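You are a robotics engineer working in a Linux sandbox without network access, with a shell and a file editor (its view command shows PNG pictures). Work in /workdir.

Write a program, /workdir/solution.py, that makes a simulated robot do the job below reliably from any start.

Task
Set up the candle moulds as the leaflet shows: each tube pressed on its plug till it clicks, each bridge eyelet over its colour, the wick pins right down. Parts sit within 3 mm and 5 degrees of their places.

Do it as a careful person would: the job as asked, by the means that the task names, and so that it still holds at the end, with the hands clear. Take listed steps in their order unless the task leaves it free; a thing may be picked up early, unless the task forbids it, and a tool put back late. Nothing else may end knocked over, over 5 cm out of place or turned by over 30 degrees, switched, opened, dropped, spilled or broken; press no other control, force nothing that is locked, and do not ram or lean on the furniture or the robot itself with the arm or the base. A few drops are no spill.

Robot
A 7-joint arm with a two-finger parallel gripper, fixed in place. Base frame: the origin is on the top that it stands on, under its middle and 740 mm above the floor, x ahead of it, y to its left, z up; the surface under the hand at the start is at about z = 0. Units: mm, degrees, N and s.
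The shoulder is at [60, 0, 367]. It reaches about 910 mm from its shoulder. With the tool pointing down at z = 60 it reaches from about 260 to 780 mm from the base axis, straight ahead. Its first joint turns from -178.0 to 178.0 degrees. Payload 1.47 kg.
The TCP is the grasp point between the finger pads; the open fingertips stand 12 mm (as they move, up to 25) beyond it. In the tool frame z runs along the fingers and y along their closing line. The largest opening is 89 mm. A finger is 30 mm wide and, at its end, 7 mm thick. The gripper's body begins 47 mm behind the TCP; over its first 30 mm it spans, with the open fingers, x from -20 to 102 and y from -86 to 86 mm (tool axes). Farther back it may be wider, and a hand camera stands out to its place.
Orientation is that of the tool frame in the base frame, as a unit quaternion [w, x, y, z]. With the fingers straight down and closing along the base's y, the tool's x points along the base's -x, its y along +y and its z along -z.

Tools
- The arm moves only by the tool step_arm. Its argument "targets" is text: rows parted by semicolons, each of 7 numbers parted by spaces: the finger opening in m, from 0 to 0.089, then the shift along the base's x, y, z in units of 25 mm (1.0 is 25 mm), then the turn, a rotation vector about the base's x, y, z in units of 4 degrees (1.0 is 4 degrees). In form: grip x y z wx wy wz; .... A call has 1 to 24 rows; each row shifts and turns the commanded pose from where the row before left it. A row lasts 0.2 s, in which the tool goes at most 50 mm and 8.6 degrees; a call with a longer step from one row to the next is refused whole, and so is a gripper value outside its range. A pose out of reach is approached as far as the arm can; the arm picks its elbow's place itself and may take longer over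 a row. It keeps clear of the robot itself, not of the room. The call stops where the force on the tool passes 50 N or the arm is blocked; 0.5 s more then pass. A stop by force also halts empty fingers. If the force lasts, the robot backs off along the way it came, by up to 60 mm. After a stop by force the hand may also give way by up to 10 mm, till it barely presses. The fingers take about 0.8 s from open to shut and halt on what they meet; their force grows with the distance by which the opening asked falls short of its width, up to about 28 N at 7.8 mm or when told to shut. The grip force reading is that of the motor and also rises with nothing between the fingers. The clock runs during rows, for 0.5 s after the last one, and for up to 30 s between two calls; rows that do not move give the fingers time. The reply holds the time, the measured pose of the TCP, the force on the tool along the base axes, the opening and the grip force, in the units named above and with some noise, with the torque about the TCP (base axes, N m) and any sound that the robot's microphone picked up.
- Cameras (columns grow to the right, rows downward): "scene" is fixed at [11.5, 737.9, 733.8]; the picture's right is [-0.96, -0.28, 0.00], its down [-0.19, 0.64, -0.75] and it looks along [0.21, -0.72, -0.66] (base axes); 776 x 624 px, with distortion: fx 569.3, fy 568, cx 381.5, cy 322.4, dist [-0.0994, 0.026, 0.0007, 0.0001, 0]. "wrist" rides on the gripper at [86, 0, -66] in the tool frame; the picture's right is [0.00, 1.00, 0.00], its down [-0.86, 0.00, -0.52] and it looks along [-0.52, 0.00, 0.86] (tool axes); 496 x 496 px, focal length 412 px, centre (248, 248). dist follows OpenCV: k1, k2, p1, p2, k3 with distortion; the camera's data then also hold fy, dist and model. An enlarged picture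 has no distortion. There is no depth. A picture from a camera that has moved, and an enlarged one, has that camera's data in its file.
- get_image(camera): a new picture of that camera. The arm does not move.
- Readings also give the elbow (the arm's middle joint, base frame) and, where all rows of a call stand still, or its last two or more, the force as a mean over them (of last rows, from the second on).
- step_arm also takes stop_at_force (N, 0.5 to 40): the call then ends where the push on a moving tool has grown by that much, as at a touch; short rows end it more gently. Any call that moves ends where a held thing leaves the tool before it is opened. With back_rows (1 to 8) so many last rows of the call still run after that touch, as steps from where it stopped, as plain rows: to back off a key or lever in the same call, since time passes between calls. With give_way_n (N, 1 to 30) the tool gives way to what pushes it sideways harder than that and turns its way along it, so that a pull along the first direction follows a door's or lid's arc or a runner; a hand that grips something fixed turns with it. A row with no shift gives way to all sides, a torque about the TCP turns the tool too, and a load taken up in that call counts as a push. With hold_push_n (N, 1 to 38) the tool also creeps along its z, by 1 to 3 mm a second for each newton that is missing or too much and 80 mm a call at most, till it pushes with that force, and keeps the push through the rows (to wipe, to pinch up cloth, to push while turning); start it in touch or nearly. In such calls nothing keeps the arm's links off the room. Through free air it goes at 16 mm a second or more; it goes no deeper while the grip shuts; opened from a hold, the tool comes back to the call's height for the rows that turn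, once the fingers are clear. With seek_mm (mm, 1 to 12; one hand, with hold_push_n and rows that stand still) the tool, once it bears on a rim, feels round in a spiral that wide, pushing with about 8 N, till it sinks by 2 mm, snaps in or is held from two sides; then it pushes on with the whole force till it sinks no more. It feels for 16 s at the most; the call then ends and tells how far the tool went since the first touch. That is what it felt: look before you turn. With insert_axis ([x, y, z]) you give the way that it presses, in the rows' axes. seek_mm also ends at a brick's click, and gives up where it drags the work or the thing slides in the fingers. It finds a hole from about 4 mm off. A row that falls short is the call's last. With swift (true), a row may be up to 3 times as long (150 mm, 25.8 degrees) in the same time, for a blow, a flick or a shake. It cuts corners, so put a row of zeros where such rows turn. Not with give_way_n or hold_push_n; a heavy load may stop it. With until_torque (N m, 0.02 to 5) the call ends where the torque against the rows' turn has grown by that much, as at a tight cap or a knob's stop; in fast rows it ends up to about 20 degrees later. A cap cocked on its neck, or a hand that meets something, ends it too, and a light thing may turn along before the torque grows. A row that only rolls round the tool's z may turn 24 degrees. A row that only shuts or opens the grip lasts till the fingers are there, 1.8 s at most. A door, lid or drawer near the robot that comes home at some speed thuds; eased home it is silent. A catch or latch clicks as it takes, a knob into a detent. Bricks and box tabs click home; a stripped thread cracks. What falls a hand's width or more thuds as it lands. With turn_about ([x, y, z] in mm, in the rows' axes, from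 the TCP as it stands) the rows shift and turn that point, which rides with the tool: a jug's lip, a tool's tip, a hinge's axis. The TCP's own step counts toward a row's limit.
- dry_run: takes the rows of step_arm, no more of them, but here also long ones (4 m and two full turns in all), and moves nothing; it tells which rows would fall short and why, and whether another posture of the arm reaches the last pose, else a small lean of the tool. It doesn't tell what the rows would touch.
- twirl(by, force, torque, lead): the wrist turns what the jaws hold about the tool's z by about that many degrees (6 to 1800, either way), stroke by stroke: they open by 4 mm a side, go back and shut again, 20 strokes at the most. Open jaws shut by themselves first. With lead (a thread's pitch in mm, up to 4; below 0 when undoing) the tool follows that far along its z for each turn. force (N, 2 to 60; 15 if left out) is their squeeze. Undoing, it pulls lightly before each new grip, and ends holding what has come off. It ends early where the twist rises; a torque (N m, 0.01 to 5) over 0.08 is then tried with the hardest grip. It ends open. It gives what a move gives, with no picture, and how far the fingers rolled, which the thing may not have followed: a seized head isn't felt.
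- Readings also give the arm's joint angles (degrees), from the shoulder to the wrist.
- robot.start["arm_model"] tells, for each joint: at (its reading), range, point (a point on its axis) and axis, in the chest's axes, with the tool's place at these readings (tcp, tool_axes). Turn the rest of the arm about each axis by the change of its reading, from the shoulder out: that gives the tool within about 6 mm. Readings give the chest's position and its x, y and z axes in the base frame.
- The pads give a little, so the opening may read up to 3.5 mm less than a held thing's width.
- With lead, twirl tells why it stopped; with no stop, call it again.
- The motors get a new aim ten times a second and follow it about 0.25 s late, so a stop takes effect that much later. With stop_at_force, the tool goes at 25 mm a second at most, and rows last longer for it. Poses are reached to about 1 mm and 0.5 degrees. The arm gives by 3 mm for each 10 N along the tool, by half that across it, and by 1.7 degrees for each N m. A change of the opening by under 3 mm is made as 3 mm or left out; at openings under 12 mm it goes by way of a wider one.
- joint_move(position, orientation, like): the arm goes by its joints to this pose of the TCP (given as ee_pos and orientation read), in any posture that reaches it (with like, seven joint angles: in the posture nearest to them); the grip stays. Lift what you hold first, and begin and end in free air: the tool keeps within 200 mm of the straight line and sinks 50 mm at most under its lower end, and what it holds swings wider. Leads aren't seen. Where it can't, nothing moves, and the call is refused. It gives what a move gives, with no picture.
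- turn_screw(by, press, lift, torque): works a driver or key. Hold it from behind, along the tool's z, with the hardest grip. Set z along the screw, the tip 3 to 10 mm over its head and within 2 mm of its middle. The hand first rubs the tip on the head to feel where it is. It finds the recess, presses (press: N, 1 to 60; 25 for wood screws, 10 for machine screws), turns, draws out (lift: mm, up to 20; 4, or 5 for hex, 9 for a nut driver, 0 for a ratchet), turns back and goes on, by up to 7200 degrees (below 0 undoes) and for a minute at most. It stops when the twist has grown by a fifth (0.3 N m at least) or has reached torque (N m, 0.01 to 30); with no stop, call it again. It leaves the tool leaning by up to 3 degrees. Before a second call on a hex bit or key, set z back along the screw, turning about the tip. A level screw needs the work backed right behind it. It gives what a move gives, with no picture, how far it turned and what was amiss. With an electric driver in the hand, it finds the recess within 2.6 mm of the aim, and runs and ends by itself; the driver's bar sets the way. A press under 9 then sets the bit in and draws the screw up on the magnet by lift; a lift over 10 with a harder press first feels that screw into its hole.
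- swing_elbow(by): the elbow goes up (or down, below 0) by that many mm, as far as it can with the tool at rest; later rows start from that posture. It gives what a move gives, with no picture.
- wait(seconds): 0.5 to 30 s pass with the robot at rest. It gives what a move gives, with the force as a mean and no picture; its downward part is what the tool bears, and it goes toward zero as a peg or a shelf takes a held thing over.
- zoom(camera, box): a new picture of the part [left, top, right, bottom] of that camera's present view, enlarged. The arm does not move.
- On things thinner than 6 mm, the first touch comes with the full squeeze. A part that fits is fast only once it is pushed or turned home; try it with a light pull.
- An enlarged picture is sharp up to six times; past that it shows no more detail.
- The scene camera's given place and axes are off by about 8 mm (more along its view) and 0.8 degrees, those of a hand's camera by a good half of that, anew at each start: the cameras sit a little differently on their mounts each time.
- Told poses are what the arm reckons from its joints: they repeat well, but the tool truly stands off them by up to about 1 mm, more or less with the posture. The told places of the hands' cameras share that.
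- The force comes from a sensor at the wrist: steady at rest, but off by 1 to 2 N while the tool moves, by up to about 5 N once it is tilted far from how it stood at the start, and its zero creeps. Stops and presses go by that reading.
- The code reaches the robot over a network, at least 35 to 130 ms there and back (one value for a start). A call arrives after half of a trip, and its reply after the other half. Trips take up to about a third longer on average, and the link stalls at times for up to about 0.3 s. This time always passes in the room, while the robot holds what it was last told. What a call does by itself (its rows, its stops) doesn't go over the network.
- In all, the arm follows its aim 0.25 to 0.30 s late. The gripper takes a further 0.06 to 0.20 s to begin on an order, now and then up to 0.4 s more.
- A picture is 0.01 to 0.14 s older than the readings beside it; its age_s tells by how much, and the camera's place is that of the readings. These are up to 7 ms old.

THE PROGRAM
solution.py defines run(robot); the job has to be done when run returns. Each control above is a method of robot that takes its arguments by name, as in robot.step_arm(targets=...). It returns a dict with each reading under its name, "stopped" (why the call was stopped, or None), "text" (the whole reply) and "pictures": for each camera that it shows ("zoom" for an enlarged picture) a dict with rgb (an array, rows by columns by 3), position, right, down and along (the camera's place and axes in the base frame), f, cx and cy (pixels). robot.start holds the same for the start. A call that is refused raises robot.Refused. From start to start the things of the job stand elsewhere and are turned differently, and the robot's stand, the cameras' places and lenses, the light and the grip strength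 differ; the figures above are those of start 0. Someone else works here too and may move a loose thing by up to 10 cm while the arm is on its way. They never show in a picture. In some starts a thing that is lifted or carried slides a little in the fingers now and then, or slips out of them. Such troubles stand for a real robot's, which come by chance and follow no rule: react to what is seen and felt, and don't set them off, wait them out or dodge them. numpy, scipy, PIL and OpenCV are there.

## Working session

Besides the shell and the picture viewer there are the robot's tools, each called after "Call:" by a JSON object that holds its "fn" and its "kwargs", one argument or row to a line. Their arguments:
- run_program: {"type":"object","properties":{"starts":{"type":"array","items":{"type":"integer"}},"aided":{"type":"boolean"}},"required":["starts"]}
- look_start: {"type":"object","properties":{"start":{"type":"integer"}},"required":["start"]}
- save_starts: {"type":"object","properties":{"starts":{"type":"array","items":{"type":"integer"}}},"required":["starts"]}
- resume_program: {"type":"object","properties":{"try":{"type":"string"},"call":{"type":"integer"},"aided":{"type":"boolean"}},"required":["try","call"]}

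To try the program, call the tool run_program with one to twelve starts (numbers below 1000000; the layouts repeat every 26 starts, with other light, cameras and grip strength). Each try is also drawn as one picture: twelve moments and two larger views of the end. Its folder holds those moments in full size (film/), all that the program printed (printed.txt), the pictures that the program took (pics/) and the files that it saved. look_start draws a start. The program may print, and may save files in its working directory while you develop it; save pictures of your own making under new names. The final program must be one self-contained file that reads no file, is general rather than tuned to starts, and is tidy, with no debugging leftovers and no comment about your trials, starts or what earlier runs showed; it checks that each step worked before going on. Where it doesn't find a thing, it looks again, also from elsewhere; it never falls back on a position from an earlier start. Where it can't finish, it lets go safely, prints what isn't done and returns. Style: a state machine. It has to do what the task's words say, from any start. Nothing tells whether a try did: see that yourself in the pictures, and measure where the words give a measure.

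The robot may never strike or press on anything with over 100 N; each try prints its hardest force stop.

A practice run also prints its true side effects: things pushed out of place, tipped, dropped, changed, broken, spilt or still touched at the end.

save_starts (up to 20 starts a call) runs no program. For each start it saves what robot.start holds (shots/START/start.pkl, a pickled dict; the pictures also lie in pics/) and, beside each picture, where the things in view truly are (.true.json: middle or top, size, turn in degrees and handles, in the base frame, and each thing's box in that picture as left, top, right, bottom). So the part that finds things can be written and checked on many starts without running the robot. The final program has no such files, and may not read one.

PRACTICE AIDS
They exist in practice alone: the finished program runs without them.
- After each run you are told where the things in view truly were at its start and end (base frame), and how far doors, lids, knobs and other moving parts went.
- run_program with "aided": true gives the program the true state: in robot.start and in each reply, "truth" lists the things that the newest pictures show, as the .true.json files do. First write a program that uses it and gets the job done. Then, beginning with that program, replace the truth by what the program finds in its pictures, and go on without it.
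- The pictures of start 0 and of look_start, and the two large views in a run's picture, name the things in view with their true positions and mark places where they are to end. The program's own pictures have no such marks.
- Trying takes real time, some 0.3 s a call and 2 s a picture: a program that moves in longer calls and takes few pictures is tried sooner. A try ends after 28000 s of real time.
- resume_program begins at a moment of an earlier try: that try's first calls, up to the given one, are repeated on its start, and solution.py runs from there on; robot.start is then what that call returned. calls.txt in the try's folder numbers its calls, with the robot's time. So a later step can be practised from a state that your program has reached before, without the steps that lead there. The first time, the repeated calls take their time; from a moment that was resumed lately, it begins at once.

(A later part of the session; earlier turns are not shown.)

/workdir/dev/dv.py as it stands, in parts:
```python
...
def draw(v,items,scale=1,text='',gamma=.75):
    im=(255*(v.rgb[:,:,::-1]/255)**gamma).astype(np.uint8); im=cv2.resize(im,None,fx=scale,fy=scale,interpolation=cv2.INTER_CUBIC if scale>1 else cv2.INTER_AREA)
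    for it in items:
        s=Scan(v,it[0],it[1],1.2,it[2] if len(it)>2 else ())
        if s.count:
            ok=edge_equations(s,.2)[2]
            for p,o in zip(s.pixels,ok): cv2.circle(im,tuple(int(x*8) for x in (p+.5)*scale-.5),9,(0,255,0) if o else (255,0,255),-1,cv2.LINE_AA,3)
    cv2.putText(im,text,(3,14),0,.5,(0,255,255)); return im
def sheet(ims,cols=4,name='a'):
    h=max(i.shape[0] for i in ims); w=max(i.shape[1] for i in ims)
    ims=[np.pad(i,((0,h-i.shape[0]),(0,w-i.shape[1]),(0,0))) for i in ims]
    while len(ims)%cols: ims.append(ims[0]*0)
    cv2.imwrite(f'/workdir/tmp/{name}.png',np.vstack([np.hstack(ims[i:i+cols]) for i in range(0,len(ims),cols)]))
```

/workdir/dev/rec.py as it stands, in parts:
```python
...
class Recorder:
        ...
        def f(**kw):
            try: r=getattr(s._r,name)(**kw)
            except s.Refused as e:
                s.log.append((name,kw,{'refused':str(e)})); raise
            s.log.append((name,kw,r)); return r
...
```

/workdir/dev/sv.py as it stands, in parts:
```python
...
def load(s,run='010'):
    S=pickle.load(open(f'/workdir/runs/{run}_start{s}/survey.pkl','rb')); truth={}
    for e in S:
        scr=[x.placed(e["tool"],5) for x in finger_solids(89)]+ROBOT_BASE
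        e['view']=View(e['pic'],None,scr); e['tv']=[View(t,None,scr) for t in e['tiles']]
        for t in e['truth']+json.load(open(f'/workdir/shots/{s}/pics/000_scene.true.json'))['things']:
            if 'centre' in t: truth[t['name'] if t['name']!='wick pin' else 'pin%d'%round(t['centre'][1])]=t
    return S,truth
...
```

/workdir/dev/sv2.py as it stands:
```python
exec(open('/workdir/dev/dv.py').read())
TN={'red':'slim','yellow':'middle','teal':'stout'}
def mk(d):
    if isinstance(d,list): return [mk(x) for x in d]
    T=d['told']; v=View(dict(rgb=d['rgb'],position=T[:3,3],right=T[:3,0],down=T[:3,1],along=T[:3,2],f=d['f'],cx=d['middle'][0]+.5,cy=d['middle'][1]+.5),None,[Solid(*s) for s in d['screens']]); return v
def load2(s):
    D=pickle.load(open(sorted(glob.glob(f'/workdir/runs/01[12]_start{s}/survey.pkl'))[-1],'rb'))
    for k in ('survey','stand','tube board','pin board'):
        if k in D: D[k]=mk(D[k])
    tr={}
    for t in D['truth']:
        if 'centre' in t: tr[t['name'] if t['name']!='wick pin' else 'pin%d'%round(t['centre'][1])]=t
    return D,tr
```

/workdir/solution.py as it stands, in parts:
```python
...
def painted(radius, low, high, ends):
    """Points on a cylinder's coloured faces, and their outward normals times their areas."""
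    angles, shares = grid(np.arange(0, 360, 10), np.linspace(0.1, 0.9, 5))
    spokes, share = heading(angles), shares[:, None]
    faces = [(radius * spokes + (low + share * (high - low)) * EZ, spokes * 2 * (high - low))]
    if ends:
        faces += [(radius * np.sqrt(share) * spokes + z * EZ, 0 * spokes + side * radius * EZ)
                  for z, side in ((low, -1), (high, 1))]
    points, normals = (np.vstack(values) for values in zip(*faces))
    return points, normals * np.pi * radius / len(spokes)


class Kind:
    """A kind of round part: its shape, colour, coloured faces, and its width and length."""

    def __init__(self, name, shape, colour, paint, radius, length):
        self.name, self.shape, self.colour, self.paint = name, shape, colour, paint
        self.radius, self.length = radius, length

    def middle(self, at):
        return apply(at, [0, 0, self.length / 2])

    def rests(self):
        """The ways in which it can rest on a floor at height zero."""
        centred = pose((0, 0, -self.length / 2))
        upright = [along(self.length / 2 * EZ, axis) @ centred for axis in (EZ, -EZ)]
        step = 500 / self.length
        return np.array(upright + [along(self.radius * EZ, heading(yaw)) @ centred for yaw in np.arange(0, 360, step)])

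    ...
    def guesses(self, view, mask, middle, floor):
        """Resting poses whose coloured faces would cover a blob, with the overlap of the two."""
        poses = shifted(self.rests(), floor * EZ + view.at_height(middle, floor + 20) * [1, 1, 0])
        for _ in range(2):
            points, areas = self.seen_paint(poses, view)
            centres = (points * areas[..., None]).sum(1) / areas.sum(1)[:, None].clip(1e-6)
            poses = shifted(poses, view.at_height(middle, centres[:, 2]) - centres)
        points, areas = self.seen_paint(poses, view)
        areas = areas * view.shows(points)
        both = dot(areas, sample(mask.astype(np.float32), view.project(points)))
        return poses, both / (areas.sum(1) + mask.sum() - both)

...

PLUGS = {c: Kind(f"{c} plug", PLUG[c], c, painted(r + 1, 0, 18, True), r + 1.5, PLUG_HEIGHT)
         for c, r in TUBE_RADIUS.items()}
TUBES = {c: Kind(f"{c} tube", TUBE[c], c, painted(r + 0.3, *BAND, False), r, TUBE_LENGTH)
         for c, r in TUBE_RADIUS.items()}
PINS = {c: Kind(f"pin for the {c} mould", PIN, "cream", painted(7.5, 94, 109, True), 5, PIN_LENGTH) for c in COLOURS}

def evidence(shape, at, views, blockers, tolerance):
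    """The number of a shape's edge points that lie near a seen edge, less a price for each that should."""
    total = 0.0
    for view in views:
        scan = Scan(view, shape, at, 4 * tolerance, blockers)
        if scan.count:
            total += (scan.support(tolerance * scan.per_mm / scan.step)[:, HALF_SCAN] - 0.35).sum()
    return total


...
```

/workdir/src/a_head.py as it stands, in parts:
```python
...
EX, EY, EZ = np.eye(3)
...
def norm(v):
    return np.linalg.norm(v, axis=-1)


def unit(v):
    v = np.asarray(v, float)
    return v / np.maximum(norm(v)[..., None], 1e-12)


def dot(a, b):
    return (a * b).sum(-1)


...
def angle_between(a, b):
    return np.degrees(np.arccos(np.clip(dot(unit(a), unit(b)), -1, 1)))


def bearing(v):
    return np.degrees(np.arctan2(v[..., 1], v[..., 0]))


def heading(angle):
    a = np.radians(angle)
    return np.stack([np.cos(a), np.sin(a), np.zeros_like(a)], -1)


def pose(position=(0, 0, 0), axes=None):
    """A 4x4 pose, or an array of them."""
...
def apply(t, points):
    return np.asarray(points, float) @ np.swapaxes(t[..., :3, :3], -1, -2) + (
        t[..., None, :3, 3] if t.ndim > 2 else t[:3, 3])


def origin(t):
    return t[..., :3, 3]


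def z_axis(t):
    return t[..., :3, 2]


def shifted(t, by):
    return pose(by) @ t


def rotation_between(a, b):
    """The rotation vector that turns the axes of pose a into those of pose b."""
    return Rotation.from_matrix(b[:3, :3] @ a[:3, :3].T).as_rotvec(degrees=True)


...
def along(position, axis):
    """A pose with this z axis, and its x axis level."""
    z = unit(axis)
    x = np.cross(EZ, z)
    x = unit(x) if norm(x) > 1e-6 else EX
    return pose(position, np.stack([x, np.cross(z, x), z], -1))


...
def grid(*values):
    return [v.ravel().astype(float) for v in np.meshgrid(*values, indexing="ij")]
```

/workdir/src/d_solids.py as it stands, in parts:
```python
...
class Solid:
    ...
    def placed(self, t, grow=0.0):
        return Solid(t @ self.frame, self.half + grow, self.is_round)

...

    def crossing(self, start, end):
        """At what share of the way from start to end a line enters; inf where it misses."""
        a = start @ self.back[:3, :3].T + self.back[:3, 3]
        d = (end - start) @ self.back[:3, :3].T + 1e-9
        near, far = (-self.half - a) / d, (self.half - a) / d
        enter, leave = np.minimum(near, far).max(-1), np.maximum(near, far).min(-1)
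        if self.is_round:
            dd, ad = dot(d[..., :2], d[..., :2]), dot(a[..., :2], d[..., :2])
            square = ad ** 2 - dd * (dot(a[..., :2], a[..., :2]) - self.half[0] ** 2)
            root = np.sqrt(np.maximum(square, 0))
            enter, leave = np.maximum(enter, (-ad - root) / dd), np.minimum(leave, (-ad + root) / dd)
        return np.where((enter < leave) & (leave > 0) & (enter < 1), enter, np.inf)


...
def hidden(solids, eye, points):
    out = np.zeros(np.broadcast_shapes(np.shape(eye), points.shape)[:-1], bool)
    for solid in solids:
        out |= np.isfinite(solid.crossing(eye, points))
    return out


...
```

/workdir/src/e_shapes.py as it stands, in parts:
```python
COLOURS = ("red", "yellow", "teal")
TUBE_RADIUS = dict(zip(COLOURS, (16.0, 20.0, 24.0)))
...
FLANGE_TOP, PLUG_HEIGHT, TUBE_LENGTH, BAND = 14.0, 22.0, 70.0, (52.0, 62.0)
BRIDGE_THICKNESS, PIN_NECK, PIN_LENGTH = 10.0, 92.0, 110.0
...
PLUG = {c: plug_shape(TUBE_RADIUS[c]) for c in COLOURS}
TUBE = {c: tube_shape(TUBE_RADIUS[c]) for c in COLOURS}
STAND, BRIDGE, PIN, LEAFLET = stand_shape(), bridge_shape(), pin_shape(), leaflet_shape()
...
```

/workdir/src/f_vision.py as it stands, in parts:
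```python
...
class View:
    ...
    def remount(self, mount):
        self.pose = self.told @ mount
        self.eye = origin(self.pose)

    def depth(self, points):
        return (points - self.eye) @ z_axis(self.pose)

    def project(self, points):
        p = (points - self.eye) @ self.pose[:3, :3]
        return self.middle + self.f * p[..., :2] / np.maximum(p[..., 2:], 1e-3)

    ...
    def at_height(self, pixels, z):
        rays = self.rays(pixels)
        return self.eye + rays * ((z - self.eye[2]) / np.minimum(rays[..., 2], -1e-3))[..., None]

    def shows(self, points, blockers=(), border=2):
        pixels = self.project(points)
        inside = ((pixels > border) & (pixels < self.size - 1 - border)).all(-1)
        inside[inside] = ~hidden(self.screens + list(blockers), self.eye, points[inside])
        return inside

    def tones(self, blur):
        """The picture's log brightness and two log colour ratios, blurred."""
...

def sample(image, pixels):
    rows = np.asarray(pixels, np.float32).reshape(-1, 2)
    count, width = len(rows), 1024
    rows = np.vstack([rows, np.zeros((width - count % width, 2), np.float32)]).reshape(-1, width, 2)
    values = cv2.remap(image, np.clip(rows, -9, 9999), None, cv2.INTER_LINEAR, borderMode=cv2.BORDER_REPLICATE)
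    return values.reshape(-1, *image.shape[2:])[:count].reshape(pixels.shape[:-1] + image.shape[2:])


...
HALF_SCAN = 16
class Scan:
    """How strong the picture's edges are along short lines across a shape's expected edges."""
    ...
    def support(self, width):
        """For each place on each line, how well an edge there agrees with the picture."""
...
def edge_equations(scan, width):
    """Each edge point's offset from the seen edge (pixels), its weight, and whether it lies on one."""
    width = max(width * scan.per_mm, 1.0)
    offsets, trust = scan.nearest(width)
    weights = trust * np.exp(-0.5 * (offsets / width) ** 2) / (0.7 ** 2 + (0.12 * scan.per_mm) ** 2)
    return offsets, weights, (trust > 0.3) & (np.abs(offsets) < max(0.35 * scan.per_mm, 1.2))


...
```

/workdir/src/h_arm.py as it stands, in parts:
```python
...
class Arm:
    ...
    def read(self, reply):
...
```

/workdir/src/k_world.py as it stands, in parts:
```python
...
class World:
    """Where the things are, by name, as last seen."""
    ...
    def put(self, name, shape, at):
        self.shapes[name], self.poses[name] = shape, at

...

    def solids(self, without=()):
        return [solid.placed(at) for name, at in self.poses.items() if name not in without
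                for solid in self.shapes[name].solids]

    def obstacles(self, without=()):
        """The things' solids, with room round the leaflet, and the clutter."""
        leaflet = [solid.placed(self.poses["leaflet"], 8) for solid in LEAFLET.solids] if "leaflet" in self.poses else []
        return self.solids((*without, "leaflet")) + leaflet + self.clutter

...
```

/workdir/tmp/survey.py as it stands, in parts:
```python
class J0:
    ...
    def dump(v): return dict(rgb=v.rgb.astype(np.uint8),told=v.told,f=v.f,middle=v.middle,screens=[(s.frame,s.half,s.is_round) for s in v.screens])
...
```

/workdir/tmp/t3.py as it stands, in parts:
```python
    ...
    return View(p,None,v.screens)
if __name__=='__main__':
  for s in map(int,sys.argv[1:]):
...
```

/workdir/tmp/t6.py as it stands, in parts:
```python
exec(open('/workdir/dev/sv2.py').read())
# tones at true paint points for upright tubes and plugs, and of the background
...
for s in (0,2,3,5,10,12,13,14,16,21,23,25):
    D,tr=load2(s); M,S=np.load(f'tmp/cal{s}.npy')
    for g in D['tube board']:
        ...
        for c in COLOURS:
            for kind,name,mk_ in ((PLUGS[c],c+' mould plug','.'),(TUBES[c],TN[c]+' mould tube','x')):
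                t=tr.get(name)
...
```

View /workdir/tmp/a.png

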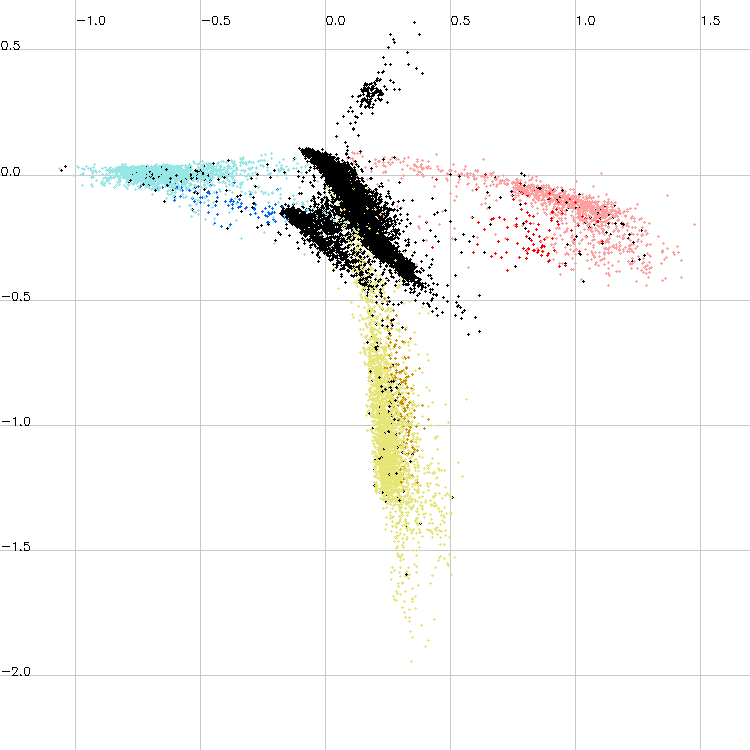

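```bash
cd /workdir && cat > src/j_parts.py <<'E'


# ---------------------------------------------------------------- finding the loose parts

def colour_mask(view, colour):
    if colour not in view.cache:
        light, red, blue = np.moveaxis(view.tones(0.8), -1, 0)
        masks = {"red": (red + 0.8 * blue > 0.33) & (red > 0.48),
                 "yellow": (blue + 0.9 * red < -0.38) & (blue < -0.58),
                 "teal": (red < -0.27) & (blue > -0.35),
                 "cream": (light > 4.9) & (np.abs(blue + 0.15) < 0.1) & (np.abs(red - 0.08) < 0.08)}
        view.cache.update({name: mask.astype(np.float32) for name, mask in masks.items()})
    return view.cache[colour]


def blobs(view, colour, smallest, largest, blockers):
    """The patches of a colour, not on a known thing, whose area (square mm) lies in a range: mask and middle."""
    mask = colour_mask(view, colour)
    gap = int(np.clip(6 * view.f / view.eye[2], 3, 25))
    count, labels, _, middles = cv2.connectedComponentsWithStats(cv2.dilate(mask.astype(np.uint8), np.ones((gap, gap))))
    sizes = np.bincount(labels.ravel(), mask.ravel())
    for i in range(1, count):
        place = view.at_height(middles[i], 110 if view.eye[2] > 200 else 70)
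        area = sizes[i] * (view.depth(view.at_height(middles[i], 30)) / view.f) ** 2
        if smallest < area < largest and not hidden(blockers, view.eye, place[None])[0]:
            yield mask * (labels == i), middles[i]


def painted(radius, low, high, ends):
    """Points on a cylinder's coloured faces, and their outward normals times their areas."""
    angles, shares = grid(np.arange(0, 360, 10), np.linspace(0.1, 0.9, 5))
    spokes, share = heading(angles), shares[:, None]
    faces = [(radius * spokes + (low + share * (high - low)) * EZ, spokes * 2 * (high - low))]
    if ends:
        faces += [(radius * np.sqrt(share) * spokes + z * EZ, 0 * spokes + side * radius * EZ)
                  for z, side in ((low, -1), (high, 1))]
    points, normals = (np.vstack(values) for values in zip(*faces))
    return points, normals * np.pi * radius / len(spokes)


def evidence(shape, at, views, blockers, tolerance):
    """The number of a shape's edge points that lie near a seen edge, less a price for each that should."""
    total = 0.0
    for view in views:
        scan = Scan(view, shape, at, 4 * tolerance, blockers)
        if scan.count:
            total += (scan.support(tolerance * scan.per_mm / scan.step)[:, HALF_SCAN] - 0.35).sum()
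    return total


class Kind:
    """A kind of round part: its shape, colour, coloured faces, and its width and length."""

    def __init__(self, name, shape, colour, paint, radius, length):
        self.name, self.shape, self.colour, self.paint = name, shape, colour, paint
        self.radius, self.length = radius, length

    def middle(self, at):
        return origin(at) + z_axis(at) * self.length / 2

    def rests(self):
        """The ways in which it can rest on a floor at height zero."""
        centred = pose((0, 0, -self.length / 2))
        upright = [along(self.length / 2 * EZ, axis) @ centred for axis in (EZ, -EZ)]
        step = 500 / self.length
        return np.array(upright + [along(self.radius * EZ, heading(yaw)) @ centred for yaw in np.arange(0, 360, step)])

    def seen_paint(self, poses, view):
        """For each pose, the coloured points, and how many square pixels each stands for."""
        points, normals = apply(poses, self.paint[0]), self.paint[1] @ np.swapaxes(poses[:, :3, :3], 1, 2)
        areas = np.maximum(dot(normals, view.eye - points), 0) * view.f ** 2 / view.depth(points).clip(1) ** 3
        return points, areas

    def colour_share(self, poses, views, blockers=()):
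        """For each pose, how much of what should be coloured is."""
        right, total = 0, 1e-3
        for view in views:
            points, areas = self.seen_paint(poses, view)
            areas = areas * view.shows(points, blockers) / view.f ** 2 * 1e5
            right = right + dot(areas, sample(colour_mask(view, self.colour), view.project(points)))
            total = total + areas.sum(1)
        return right / total

    def covering(self, view, mask, middle, floor):
        """Resting poses whose coloured faces would cover a blob, with the overlap of the two."""
        poses = shifted(self.rests(), floor * EZ + view.at_height(middle, floor + 20) * [1, 1, 0])
        for _ in range(2):
            points, areas = self.seen_paint(poses, view)
            centres = (points * areas[..., None]).sum(1) / areas.sum(1)[:, None].clip(1e-6)
            poses = shifted(poses, view.at_height(middle, centres[:, 2]) - centres)
        points, areas = self.seen_paint(poses, view)
        areas = areas * view.shows(points)
        both = dot(areas, sample(mask, view.project(points)))
        return poses, both / (areas.sum(1) + mask.sum() - both)

    def guesses(self, views, floors, blockers):
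        found = [np.zeros((0, 4, 4))]
        for view in views:
            for mask, middle in blobs(view, self.colour, 2 * self.radius, 6000, blockers):
                for floor in floors:
                    poses, overlaps = self.covering(view, mask, middle, floor)
                    found.append(poses[overlaps > max(0.25, 0.6 * overlaps.max())])
        return np.concatenate(found)

    def fit(self, at, views, shift, tilt, blockers=(), reaches=(6.0, 2.5)):
        frame = pose(self.middle(at), at[:3, :3])
        return fit(self.shape, at, views, [shift] * 3 + [tilt, tilt, 0], frame, blockers, reaches)

    def apart(self, a, b):
        """How far two poses differ: the shift of the middle and the tilt."""
        return norm(self.middle(a) - self.middle(b)), angle_between(z_axis(a), z_axis(b))

    def recognise(self, views, world, usable):
        """The pose that the views bear out best, of those that pass a test; None where there is none."""
        blockers = world.solids([self.name])
        poses = self.guesses(views, world.floors(), blockers)
        poses = poses[[usable(at) for at in poses]] if len(poses) else poses
        if len(poses) == 0:
            return None
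        shares = self.colour_share(poses, views, blockers)
        poses = poses[[i for i in np.argsort(-shares)[:70] if shares[i] > 0.25]]
        tried, found = [], []
        for at in sorted(poses, key=lambda at: -evidence(self.shape, at, views, blockers, 1.5)):
            if len(tried) < 6 and all(np.any(np.array(self.apart(at, other)) > (6, 25)) for other in tried):
                tried.append(at)
                at, agreement = self.fit(at, views, 3.5, 12 if self.length < 50 else 5, blockers)
                share = self.colour_share(at[None], views, blockers)[0]
                if agreement > 0.45 and share > 0.5:
                    found.append((evidence(self.shape, at, views, blockers, 0.4) * share, at, agreement, share))
        self.debug = sorted(found, key=lambda entry: -entry[0])
        return max(found, key=lambda entry: entry[0])[1] if found else None


PLUGS = {c: Kind(f"{c} plug", PLUG[c], c, painted(r + 1, 0, 18, True), r + 1.5, PLUG_HEIGHT)
         for c, r in TUBE_RADIUS.items()}
TUBES = {c: Kind(f"{c} tube", TUBE[c], c, painted(r + 0.3, *BAND, False), r, TUBE_LENGTH)
         for c, r in TUBE_RADIUS.items()}
PINS = {c: Kind(f"pin for the {c} mould", PIN, "cream", painted(7.5, 94, 109, True), 5, PIN_LENGTH) for c in COLOURS}
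E
cat > tmp/t7.py <<'E'
exec(open('/workdir/dev/sv2.py').read())
World.floors=lambda s:[0,8]
ims=[]
for s in map(int,sys.argv[1:]):
    D,tr=load2(s); M,S=np.load(f'tmp/cal{s}.npy'); t0=time.time()
    for g in D['tube board']+D['stand']+D['pin board']:
        for v in g: v.remount(M)
    W=World(); W.put('stand',STAND,S); W.put('leaflet',LEAFLET,D['F']['leaflet'])
    views=[g[0] for g in D['tube board']]; o='%2d'%s; res={}
    for K,nm in ((PLUGS,lambda c:c+' mould plug'),(TUBES,lambda c:TN[c]+' mould tube')):
        for c in COLOURS:
            kind=K[c]; t=tr.get(nm(c)); kind.debug=[]
            at=kind.recognise(views,W,lambda at:True)
            if at is None: o+=' | NONE'; continue
            W.put(kind.name,kind.shape,at); res[kind.name]=at
            d=kind.debug; oth=[e for e in d if np.any(np.array(kind.apart(e[1],at))>(4,12))]
            o+=' |%4.1f %3.0f/%2d e%3.0f(%3.0f) %.2f %.2f'%(norm(kind.middle(at)-t['centre']) if t else -1,angle_between(z_axis(at),EZ),t['tilt'] if t else -1,d[0][0],oth[0][0] if oth else 0,d[0][2],d[0][3])
    print(o,round(time.time()-t0),flush=True); pickle.dump(res,open(f'tmp/parts{s}.pkl','wb'))
E
python tmp/t7.py 0 2 3 5 10 12 > tmp/o1 & cd /workdir; python tmp/t7.py 13 14 16 21 23 25 > tmp/o2; wait; cat tmp/o1 tmp/o2
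```

```text
 0 | 1.0  21/19 e 23(-19) 0.86 0.97 | 0.9   1/ 0 e 21( 14) 0.83 0.90 | 0.7   1/ 0 e 66( 24) 0.85 0.96 | 0.7  90/90 e 61(  0) 0.80 0.90 | NONE | 0.5  90/90 e 93(  0) 0.85 0.78 28
 2 | 7.0 175/ 0 e  1(-31) 0.79 0.92 | 6.3 174/ 0 e  6( -1) 0.77 0.89 | 6.4 176/ 0 e 18(  3) 0.84 0.95 | NONE | NONE | NONE 25
 3 | 0.5   3/ 0 e  3(-17) 0.79 0.93 | 1.7 166/ 0 e -9(-12) 0.63 0.87 | 1.3  18/17 e-17(-22) 0.76 0.94 | NONE | NONE | NONE 25
 5 | 5.8 171/ 0 e -7(-29) 0.70 0.87 | 5.9 174/ 0 e  6(-26) 0.82 0.89 | 5.5 177/ 0 e 19(-18) 0.84 0.96 | NONE | NONE | 0.8  90/90 e  5(  0) 0.75 0.77 28
10 | 6.5 175/ 0 e 17( -6) 0.81 0.87 | 1.3   1/ 0 e 17( -2) 0.81 0.90 | 1.1   1/ 0 e 37( -7) 0.81 0.91 | NONE | NONE | 0.8   0/ 0 e -8(  0) 0.80 0.68 23
12 | 4.3 106/ 0 e-40(-43) 0.55 0.95 | 3.8 176/ 0 e-35(-38) 0.55 0.90 | 5.8 175/ 0 e  4(-31) 0.84 0.95 | NONE | 0.3  90/90 e-17(  0) 0.79 0.82 | NONE 24
13 | 7.8 168/16 e -5(-16) 0.72 0.95 | 0.9   1/ 0 e 59( 16) 0.86 0.90 | 1.4   1/ 0 e132( 36) 0.89 0.92 | 0.8  91/90 e 57(  0) 0.87 0.97 | 0.4   0/ 0 e 17(  0) 0.82 0.82 | 0.4  90/90 e 82(  0) 0.90 0.76 26
14 | 1.9  20/19 e  1(-20) 0.78 0.93 | 6.5 175/ 0 e 16( 15) 0.85 0.90 | 0.8   1/ 0 e  8( -7) 0.74 0.94 | 0.8  91/90 e 31(-61) 0.86 0.95 | 0.3  90/90 e 12(  0) 0.79 0.80 | 0.4  90/90 e102(  0) 0.88 0.84 24
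16 | 7.0 175/ 0 e 12( -1) 0.83 0.93 | 5.7 174/ 0 e 21(  3) 0.81 0.91 | 6.2 176/ 0 e  3( -3) 0.76 0.93 | NONE | 1.0  90/90 e 16(  0) 0.84 0.87 | NONE 26
21 | 6.9 177/ 0 e 39( 29) 0.92 0.94 | 1.2   1/ 0 e 54( 25) 0.88 0.91 | 1.5  16/15 e 62( -5) 0.83 0.95 | NONE | 0.8  90/90 e 22(  0) 0.85 0.87 | 1.5  90/90 e114(  0) 0.93 0.75 25
23 | 1.6   2/ 0 e 23( 12) 0.85 0.92 | 1.3   1/ 0 e 38( 24) 0.86 0.88 | 1.0  12/12 e 46( 13) 0.82 0.91 | NONE | NONE | 0.6  90/90 e 75(  0) 0.93 0.73 24
25 | 5.8 167/27 e -7(-31) 0.70 0.94 | 1.1   2/ 0 e 43( 18) 0.84 0.88 | 1.4   2/ 0 e 63( 11) 0.81 0.94 | NONE | 1.1  90/90 e 71(  0) 0.88 0.82 | NONE 27
```

```bash
cd /workdir && cat > tmp/t8.py <<'E'
exec(open('/workdir/dev/sv2.py').read())
def crop(v,P,size,out=248):
    c=v.project(P); h=size*v.f/v.depth(P)/2; k=out/(2*h)
    A=np.array([[k,0,(out-1)/2-k*c[0]],[0,k,(out-1)/2-k*c[1]]]); w=copy.copy(v); w.rgb=cv2.warpAffine(v.rgb,A,(out,out),flags=cv2.INTER_CUBIC).clip(0,255); w.f=v.f*k; w.middle=A@np.r_[v.middle,1]; w.size=np.array([out,out]); w.cache={}; return w
def show(v,P,size,items,text='',out=248):
    w=crop(v,P,size,out); im=draw(w,[],1,text)
    for shape,at in items:
        s=Scan(v,shape,at,1.2,())
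        if s.count:
            for p,o in zip(w.project(s.points),edge_equations(s,.2)[2]): cv2.circle(im,tuple(int(x*8) for x in p),8,(0,255,0) if o else (255,0,255),-1,cv2.LINE_AA,3)
    return im
def best_tile(g,P): return min(g[1:],key=lambda v:np.abs(v.project(P)-248).max())
if __name__=='__main__':
  s=2; D,tr=load2(s); M,S=np.load(f'tmp/cal{s}.npy'); ims=[]
  for g in D['tube board']:
    for v in g: v.remount(M)
  for kind,nm,size in ((PLUGS['red'],'red mould plug',55),(PLUGS['teal'],'teal mould plug',70),(TUBES['yellow'],'middle mould tube',95)):
    P=np.array(tr[nm]['centre']); at=pose(P-[0,0,kind.length/2]); V=[best_tile(g,P) for g in D['tube board']]
    at,a=kind.fit(at,V,1,1,reaches=(2.5,)); print(kind.middle(at)-P,a,evidence(kind.shape,at,V,[],.4),kind.colour_share(at[None],V),kind.colour_share(at[None],[g[0] for g in D['tube board']]))
    ims+=[show(v,P,size,[]) for v in V]+[show(v,P,size,[(kind.shape,at)]) for v in V]
  sheet(ims,6)
E
python tmp/t8.py
```

```text
[-0.29  0.56 -0.07] 0.7761989342806395 107.60697889223312 [0.95] [0.92]
[ 0.3  -0.12  0.21] 0.8159340659340659 157.81902792959414 [0.96] [0.95]
[-0.15  0.3   0.27] 0.8095238095238095 176.85734883841968 [0.88] [0.69]
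```

View /workdir/tmp/a.png

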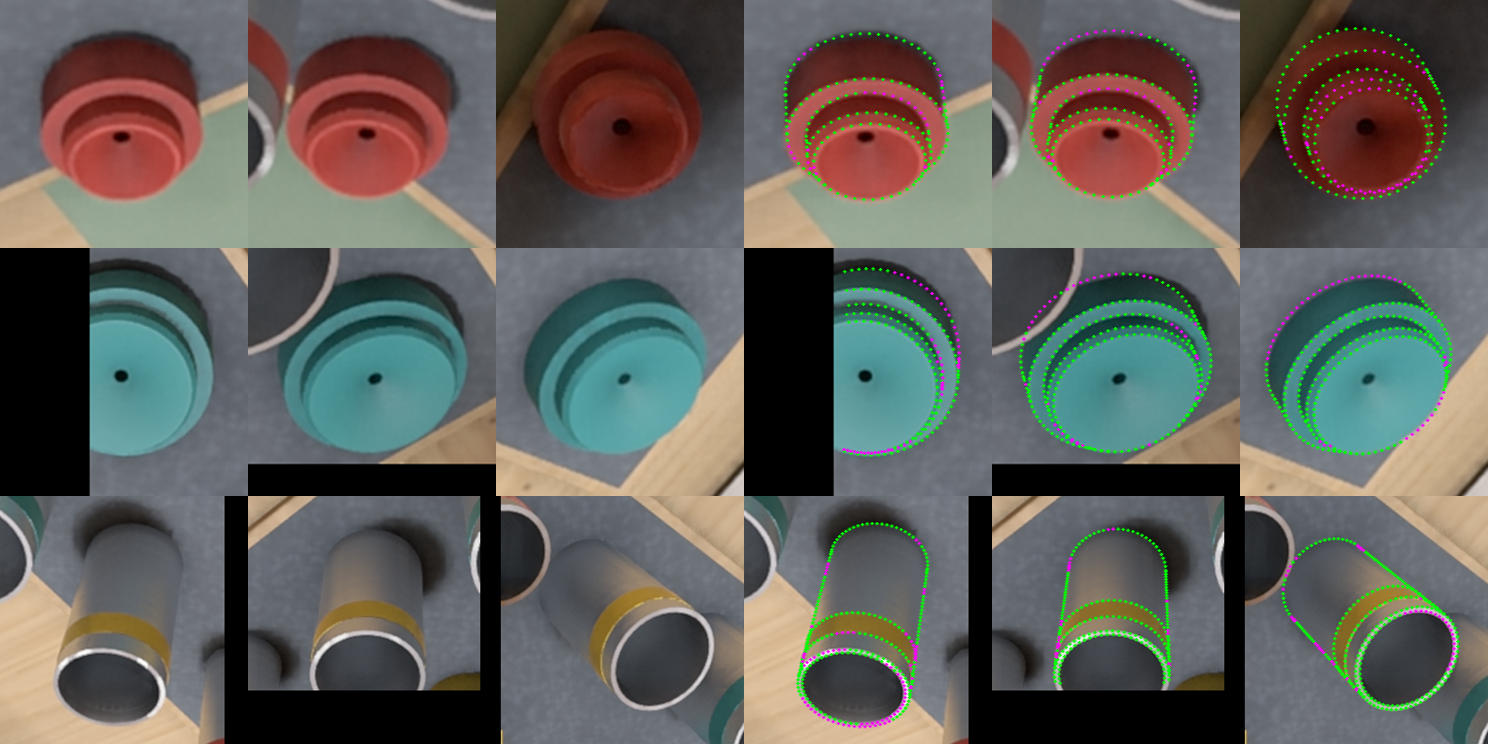

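```bash
cd /workdir && python - <<'E'
s=open('src/f_vision.py').read()
s=s.replace('''

def sample(image, pixels):''','''
    def sharpened(self, tiles):
        """The view at twice the size, pieced together from enlarged pictures that overlap."""
        out = copy.copy(self)
        out.f, out.middle, out.size, out.cache = 2 * self.f, 2 * self.middle + 0.5, 2 * self.size, {}
        whole = cv2.resize(self.rgb, None, fx=2, fy=2, interpolation=cv2.INTER_CUBIC)
        total, weights = 1e-6 * whole, 1e-6
        for tile in tiles:
            scale = out.f / tile.f
            placing = np.column_stack([scale * np.eye(2), out.middle - scale * tile.middle])
            inset = np.minimum(*(np.minimum(i, i[::-1, ::-1]) for i in np.indices(tile.rgb.shape[:2]))) + 0.5
            weight = cv2.warpAffine(inset.clip(0, 40).astype(np.float32), placing, tuple(out.size))[..., None]
            rgb = cv2.warpAffine(tile.rgb, placing, tuple(out.size), flags=cv2.INTER_CUBIC,
                                 borderMode=cv2.BORDER_REPLICATE)
            gain = (weight * whole).sum((0, 1)) / (weight * rgb).sum((0, 1)).clip(1)
            total, weights = total + weight * gain * rgb, weights + weight
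        out.rgb = (total / weights).clip(0, 255).astype(np.float32)
        return out


def sample(image, pixels):''')
open('src/f_vision.py','w').write(s)
s=open('tmp/t7.py').read()
s=s.replace("views=[g[0] for g in D['tube board']]","views=[g[0].sharpened(g[1:]) for g in D['tube board']]")
open('tmp/t7.py','w').write(s)
E
cat > tmp/t9.py <<'E'
exec(open('/workdir/dev/sv2.py').read())
s=2; D,tr=load2(s); M,S=np.load(f'tmp/cal{s}.npy')
g=D['tube board'][0]; print([np.abs(v.told-g[0].told).max() for v in g],[(v.f,v.middle) for v in g])
for v in g: v.remount(M)
t=time.time(); v=g[0].sharpened(g[1:]); print(time.time()-t)
W=World(); W.put('stand',STAND,S); W.put('leaflet',LEAFLET,D['F']['leaflet'])
for c in COLOURS:
    for m,mid in blobs(v,c,30,6000,W.solids()):
        P,O=TUBES[c].covering(v,m,mid,8); i=O.argmax(); print(c,mid,m.sum(),O[:2],O.max(),i,TUBES[c].middle(P[0]),tr[TN[c]+' mould tube']['centre'])
im=draw(v,[]); 
for c in COLOURS: im[(colour_mask(v,c)>0)&(np.indices(v.rgb.shape[:2]).sum(0)%3==0)]=(255,0,0)
sheet([im],1)
E
python tmp/t9.py
```

```text
[np.float64(0.0), np.float64(0.10000000000002274), np.float64(0.19999999999998863), np.float64(0.20000000000001705), np.float64(0.5)] [(411.9, array([247.5, 247.5])), (785.8, array([472.6, 472.6])), (785.8, array([472.6,  22.4])), (785.8, array([ 22.4, 472.6])), (785.8, array([22.4, 22.4]))]
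0.2549557685852051
red [646.45 615.12] 4138.0 [0.28 0.23] 0.3538369208860613 11 [177.91 320.19  43.  ] [159.0, 393.0, 43.0]
red [529.89 696.5 ] 1016.0 [0.88 0.75] 0.8827510304187308 0 [158.58 393.54  43.  ] [159.0, 393.0, 43.0]
yellow [607.11 485.61] 7431.0 [0.2  0.16] 0.3176359990740409 10 [242.06 302.88  43.  ] [234.0, 397.0, 43.0]
yellow [431.41 594.32] 1292.0 [0.88 0.62] 0.8776366732485693 0 [233.36 397.72  43.  ] [234.0, 397.0, 43.0]
teal [495.22 326.51] 14243.0 [0.12 0.09] 0.2697941285645367 34 [316.96 307.75  43.  ] [309.0, 401.0, 43.0]
teal [324.5  472.79] 1643.0 [0.55 0.56] 0.5626153812140215 1 [306.09 399.6   43.  ] [309.0, 401.0, 43.0]
```

```bash
cd /workdir && python - <<'E'
s=open('src/j_parts.py').read()
i=s.index('def blobs'); j=s.index('def painted')
s=s[:i]+'''def blobs(view, colour, smallest, largest, known):
    """The patches of a colour, not on a known solid, whose area (square mm) lies in a range: mask and middle."""
    mask = colour_mask(view, colour).copy()
    rows, columns = np.nonzero(mask)
    mask[rows, columns] = ~hidden(known, view.eye, view.at_height(np.column_stack([columns, rows]), 0))
    gap = int(np.clip(6 * view.f / view.eye[2], 3, 25))
    count, labels, _, middles = cv2.connectedComponentsWithStats(cv2.dilate(mask.astype(np.uint8), np.ones((gap, gap))))
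    sizes = np.bincount(labels.ravel(), mask.ravel())
    for i in range(1, count):
        if smallest < sizes[i] * (view.depth(view.at_height(middles[i], 30)) / view.f) ** 2 < largest:
            yield mask * (labels == i), middles[i]


'''+s[j:]
s=s.replace("def guesses(self, views, floors, blockers):","def guesses(self, views, floors, known):").replace("6000, blockers):","6000, known):")
s=s.replace("poses = self.guesses(views, world.floors(), blockers)","""known = [name for name in world.poses if name != self.name and name.split()[0] in (self.colour, "leaflet")]
        poses = self.guesses(views, world.floors(), world.solids_of(known, 2.0))""")
open('src/j_parts.py','w').write(s)
s=open('src/k_world.py').read()
s=s.replace('''    def solids(self, without=()):
        return [solid.placed(at) for name, at in self.poses.items() if name not in without
                for solid in self.shapes[name].solids]
''','''    def solids_of(self, names, grow=0.0):
        return [solid.placed(at, grow) for name, at in self.poses.items() if name in names
                for solid in self.shapes[name].solids]

    def solids(self, without=()):
        return self.solids_of(set(self.poses) - set(without))
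''')
s=s.replace('''        leaflet = [solid.placed(self.poses["leaflet"], 8) for solid in LEAFLET.solids] if "leaflet" in self.poses else []
        return self.solids((*without, "leaflet")) + leaflet + self.clutter''','''        return self.solids((*without, "leaflet")) + self.solids_of(["leaflet"], 8.0) + self.clutter''')
open('src/k_world.py','w').write(s)
s=open('src/d_solids.py').read()
s=s.replace('''    for solid in solids:
        out |= np.isfinite(solid.crossing(eye, points))
    return out
''','''    if np.ndim(eye) == 1 and out.size:
        rays = unit(points - eye).reshape(-1, 3)
        aim = rays.mean(0)
        cone = angle_between(rays, aim).max()
        solids = [solid for solid in solids if solid.within(eye, aim, cone)]
    for solid in solids:
        out |= np.isfinite(solid.crossing(eye, points))
    return out
''')
s=s.replace('''    def crossing(self, start, end):''','''    def within(self, eye, aim, cone):
        """Whether it may reach into the cone of a half angle round a line of sight."""
        way, size = origin(self.frame) - eye, norm(self.half)
        return norm(way) <= size or angle_between(way, aim) < cone + np.degrees(np.arcsin(size / norm(way)))

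    def crossing(self, start, end):''')
open('src/d_solids.py','w').write(s)
E
python tmp/t7.py 0 2 3 5 10 12 > tmp/o1 & cd /workdir; python tmp/t7.py 13 14 16 21 23 25 > tmp/o2; wait; cat tmp/o1 tmp/o2
python - <<'E'
exec(open('/workdir/dev/sv2.py').read())
D,tr=load2(2)
for g in D['tube board']+D['stand'][:1]: print([ (np.round(origin(v.told)-origin(g[0].told),1).tolist(), round(float(norm(rotation_between(v.told,g[0].told))),2)) for v in g[1:]])
E
```

```text
 0 | 1.0  20/19 e133( 35) 0.87 0.98 | 0.7   0/ 0 e167( 83) 0.86 0.93 | 0.5   1/ 0 e221( 95) 0.86 0.96 | 0.7  90/90 e165(  0) 0.77 0.93 | 0.8   0/ 0 e198(  0) 0.88 0.88 | 0.4  90/90 e246(  0) 0.91 0.86 19
 2 | 0.5   1/ 0 e116( 60) 0.79 0.95 | 0.8   1/ 0 e149( 72) 0.82 0.93 | 0.5   0/ 0 e194( 89) 0.85 0.96 | 0.6   0/ 0 e162( -2) 0.87 0.93 | 0.4   0/ 0 e185(  0) 0.82 0.88 | 0.3   0/ 0 e190(  0) 0.86 0.74 17
 3 | 0.3   2/ 0 e130( 78) 0.82 0.94 | 0.4   1/ 0 e107( 47) 0.80 0.94 | 0.8  18/17 e148( 10) 0.82 0.96 | 0.8  90/90 e171(  0) 0.83 0.96 | 0.5   0/ 0 e134(  0) 0.74 0.80 | 0.6   0/ 0 e153(  0) 0.79 0.72 17
 5 | 1.4   0/ 0 e 48( -3) 0.72 0.88 | 1.4   2/ 0 e101( 64) 0.75 0.93 | 1.0   1/ 0 e131( 59) 0.77 0.95 | 1.3  90/90 e114(  0) 0.64 0.97 | 0.4  90/90 e109(  0) 0.65 0.90 | 0.9  90/90 e149(  0) 0.62 0.91 21
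10 | 0.7   1/ 0 e 96( 55) 0.77 0.88 | 1.2   1/ 0 e158( 54) 0.87 0.93 | 1.0   0/ 0 e190( 55) 0.84 0.92 | 0.6   0/ 0 e180(  0) 0.83 0.93 | 0.6  90/90 e191(  0) 0.82 0.88 | 0.7   0/ 0 e225(  0) 0.88 0.81 18
12 | 1.2   2/ 0 e 49( 32) 0.73 0.95 | 0.8   1/ 0 e 65( 35) 0.71 0.93 | 1.0   1/ 0 e 97( 56) 0.72 0.96 | 0.7  91/90 e117(  0) 0.74 0.99 | 0.5  90/90 e135(  0) 0.74 0.92 | 1.1  99/99 e151(  0) 0.75 0.88 20
13 | 0.4  16/16 e 88( 25) 0.77 0.95 | 0.6   0/ 0 e199( 88) 0.88 0.93 | 1.1   1/ 0 e250(106) 0.88 0.92 | 0.7  90/90 e190( -1) 0.83 0.99 | 0.5   0/ 0 e226( -7) 0.89 0.94 | 0.4  90/90 e287(  0) 0.90 0.89 19
14 | 1.7  19/19 e 74( 21) 0.74 0.94 | 0.7   2/ 0 e131( 79) 0.82 0.94 | 0.7   1/ 0 e204( 73) 0.87 0.95 | 0.8  90/90 e130(  0) 0.73 0.98 | 0.4  90/90 e146( -9) 0.79 0.89 | 0.5  90/90 e276(  0) 0.88 0.92 21
16 | 2.6   1/ 0 e 94( 50) 0.76 0.95 | 0.9   1/ 0 e114( 53) 0.74 0.93 | 2.0   1/ 0 e105( 38) 0.67 0.93 | 2.7  89/90 e128(  0) 0.75 0.86 | 1.0  90/90 e 93(  0) 0.63 0.91 | 3.1  90/90 e 91( 17) 0.78 0.83 18
21 | 0.8   1/ 0 e141( 76) 0.81 0.95 | 1.3   0/ 0 e162( 96) 0.82 0.93 | 1.3  15/15 e142( 67) 0.80 0.96 | 0.4   0/ 0 e131(  2) 0.70 0.94 | 1.2  90/90 e136(  0) 0.65 0.96 | 1.6  90/90 e189( -1) 0.80 0.83 19
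23 | 0.9   0/ 0 e150( 76) 0.86 0.95 | 0.6   0/ 0 e189( 85) 0.86 0.91 | 0.7  12/12 e176( 77) 0.78 0.93 | 0.9  90/90 e167(  0) 0.83 0.92 | 0.2   0/ 0 e178(  0) 0.77 0.89 | 0.3  90/90 e236(  0) 0.90 0.82 19
25 | 7.0 178/27 e 20(  0) 0.50 0.91 | 1.1   1/ 0 e156( 75) 0.84 0.92 | 1.3   1/ 0 e174( 59) 0.82 0.95 | 0.8  90/90 e181(  0) 0.84 0.90 | 1.0  90/90 e206(  0) 0.81 0.94 | 2.9  90/90 e 72( -5) 0.86 0.82 16
[([0.0, 0.0, 0.1], 0.06), ([0.0, -0.1, 0.2], 0.07), ([0.0, -0.2, 0.1], 0.09), ([0.1, -0.5, 0.3], 0.11)]
[([0.0, 0.1, 0.0], 0.03), ([0.0, -0.1, 0.0], 0.06), ([0.1, -0.2, 0.1], 0.09), ([0.2, -0.3, 0.1], 0.11)]
[([0.2, 0.0, 0.0], 0.06), ([0.3, 0.2, 0.2], 0.11), ([0.5, 0.3, 0.2], 0.14), ([0.5, 0.4, 0.2], 0.15)]
[([0.0, 0.0, 0.0], 0.0), ([0.0, 0.1, 0.0], 0.01), ([0.0, 0.1, 0.0], 0.01), ([0.0, 0.1, 0.0], 0.02)]
```

```bash
cd /workdir && python - <<'E'
exec(open('/workdir/dev/sv2.py').read())
for s in (16,5):
  D,tr=load2(s)
  for g in D['stand']: print([ (np.round(origin(v.told)-origin(g[0].told),1).tolist(), round(float(norm(rotation_between(v.told,g[0].told))),2)) for v in g[1:]], g[0].eye)
  print(tr['candle mould stand'],[t['centre'] for t in D['truth'] if t['name']=='candle mould stand'][::6],[t['yaw'] for t in D['truth'] if t['name']=='candle mould stand'][::6])
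  M,S=np.load(f'tmp/cal{s}.npy'); print(origin(S),bearing(S[:3,0]))
  R=pickle.load(open(f'tmp/parts{s}.pkl','rb'))
  for c in COLOURS: print(PLUGS[c].middle(R[c+' plug'])-tr[c+' mould plug']['centre'],TUBES[c].middle(R[c+' tube'])-tr[TN[c]+' mould tube']['centre'])
  for g in D['stand']:
    for v in g: v.remount(M)
    at,a=fit(STAND,S,g[1:],(2,2,2,.5,.5,1),reaches=(2.5,)); print(origin(at)-origin(S),rotation_between(S,at),a)
E
```

```text
[([-0.1, 0.0, 0.0], 0.01), ([-0.1, 0.0, 0.1], 0.02), ([-0.1, -0.1, 0.1], 0.03), ([-0.1, -0.1, 0.2], 0.04)] [476.3 -87.  283.6]
[([0.1, 0.1, 0.0], 0.05), ([0.2, 0.1, -0.1], 0.09), ([0.3, -0.1, -0.4], 0.14), ([0.4, -0.1, -0.4], 0.17)] [ 251.3 -275.5  284.9]
[([0.0, 0.0, 0.0], 0.03), ([0.1, 0.0, 0.0], 0.04), ([0.1, 0.0, 0.0], 0.06), ([0.1, 0.0, 0.0], 0.08)] [252.  102.  284.4]
{'name': 'candle mould stand', 'centre': [279.0, -88.0, 62.0], 'size': [264.0, 84.0, 124.0], 'yaw': -136.0, 'tilt': 0, 'foot_top_z': [0.0, 124.0]} [[279.0, -88.0, 62.0], [279.0, -88.0, 62.0], [279.0, -88.0, 62.0], [279.0, -88.0, 62.0], [279.0, -88.0, 62.0], [279.0, -88.0, 62.0], [279.0, -88.0, 62.0], [279.0, -88.0, 62.0], [279.0, -88.0, 62.0], [279.0, -88.0, 62.0], [279.0, -88.0, 62.0]] [-136.0, -136.0, -136.0, -136.0, -136.0, -136.0, -136.0, -136.0, -136.0, -136.0, -136.0]
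[279.55 -88.14   0.  ] -137.40285732504918
[0.2  2.53 0.65] [2.02 1.66 0.8 ]
[0.13 0.67 0.65] [ 0.54 -0.61  0.58]
[-1.92 -0.56  0.14] [-2.36 -1.97 -0.15]
[ 0.04 -0.11 -0.25] [-0.24 -0.12  0.06] 0.9533011272141707
[0.46 0.13 0.05] [ 0.01 -0.29 -0.03] 0.8944
[ 0.27  0.18 -0.26] [ 0.11  0.06 -0.05] 0.8180212014134276
[([0.1, 0.0, 0.1], 0.04), ([0.1, 0.0, 0.0], 0.08), ([0.0, 0.1, -0.2], 0.08), ([0.0, 0.1, -0.2], 0.09)] [464.4  -3.6 284.4]
[([0.0, 0.1, 0.0], 0.04), ([0.1, 0.1, -0.1], 0.07), ([0.1, 0.2, -0.1], 0.09), ([0.1, 0.2, -0.1], 0.1)] [ 239.4 -192.   284.2]
[([0.0, 0.0, 0.0], 0.03), ([0.0, 0.0, -0.1], 0.04), ([0.0, 0.0, -0.1], 0.06), ([0.0, 0.0, -0.1], 0.08)] [239.6 185.8 284.9]
{'name': 'candle mould stand', 'centre': [281.0, 0.0, 62.0], 'size': [264.0, 84.0, 124.0], 'yaw': -74.0, 'tilt': 0, 'foot_top_z': [0.0, 124.0]} [[281.0, 0.0, 62.0], [281.0, 0.0, 62.0], [281.0, 0.0, 62.0], [281.0, 0.0, 62.0], [281.0, 0.0, 62.0], [281.0, 0.0, 62.0], [281.0, 0.0, 62.0], [281.0, 0.0, 62.0], [281.0, 0.0, 62.0], [281.0, 0.0, 62.0], [281.0, 0.0, 62.0]] [-74.0, -74.0, -74.0, -74.0, -74.0, -74.0, -74.0, -74.0, -74.0, -74.0, -74.0]
[280.92  -0.18   0.  ] -74.0744961973491
[ 1.03 -0.82  0.47] [-0.41 -1.11 -0.47]
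[ 0.78 -0.53  0.97] [-0.05 -0.39 -0.17]
[ 0.76 -0.04  0.58] [ 0.16  0.84 -0.03]
[ 0.18 -0.24  0.13] [-0.01 -0.15  0.  ] 0.9201331114808652
[ 0.1   0.16 -0.4 ] [0.03 0.02 0.04] 0.8717156105100463
[-0.13  0.06  0.43] [-0.03  0.02 -0.01] 0.8235294117647058
```

```bash
cd /workdir && cat > tmp/t6.py <<'E'
exec(open('/workdir/dev/sv2.py').read())
ims=[]
for s in map(int,sys.argv[1:]):
    D,tr=load2(s)
    for g in D['pin board']:
        v=g[0]; im=draw(v,[],1,str(s)); ims.append(im)
sheet(ims,3)
E
python tmp/t6.py 0 3 12
```

```text
(no output)
```

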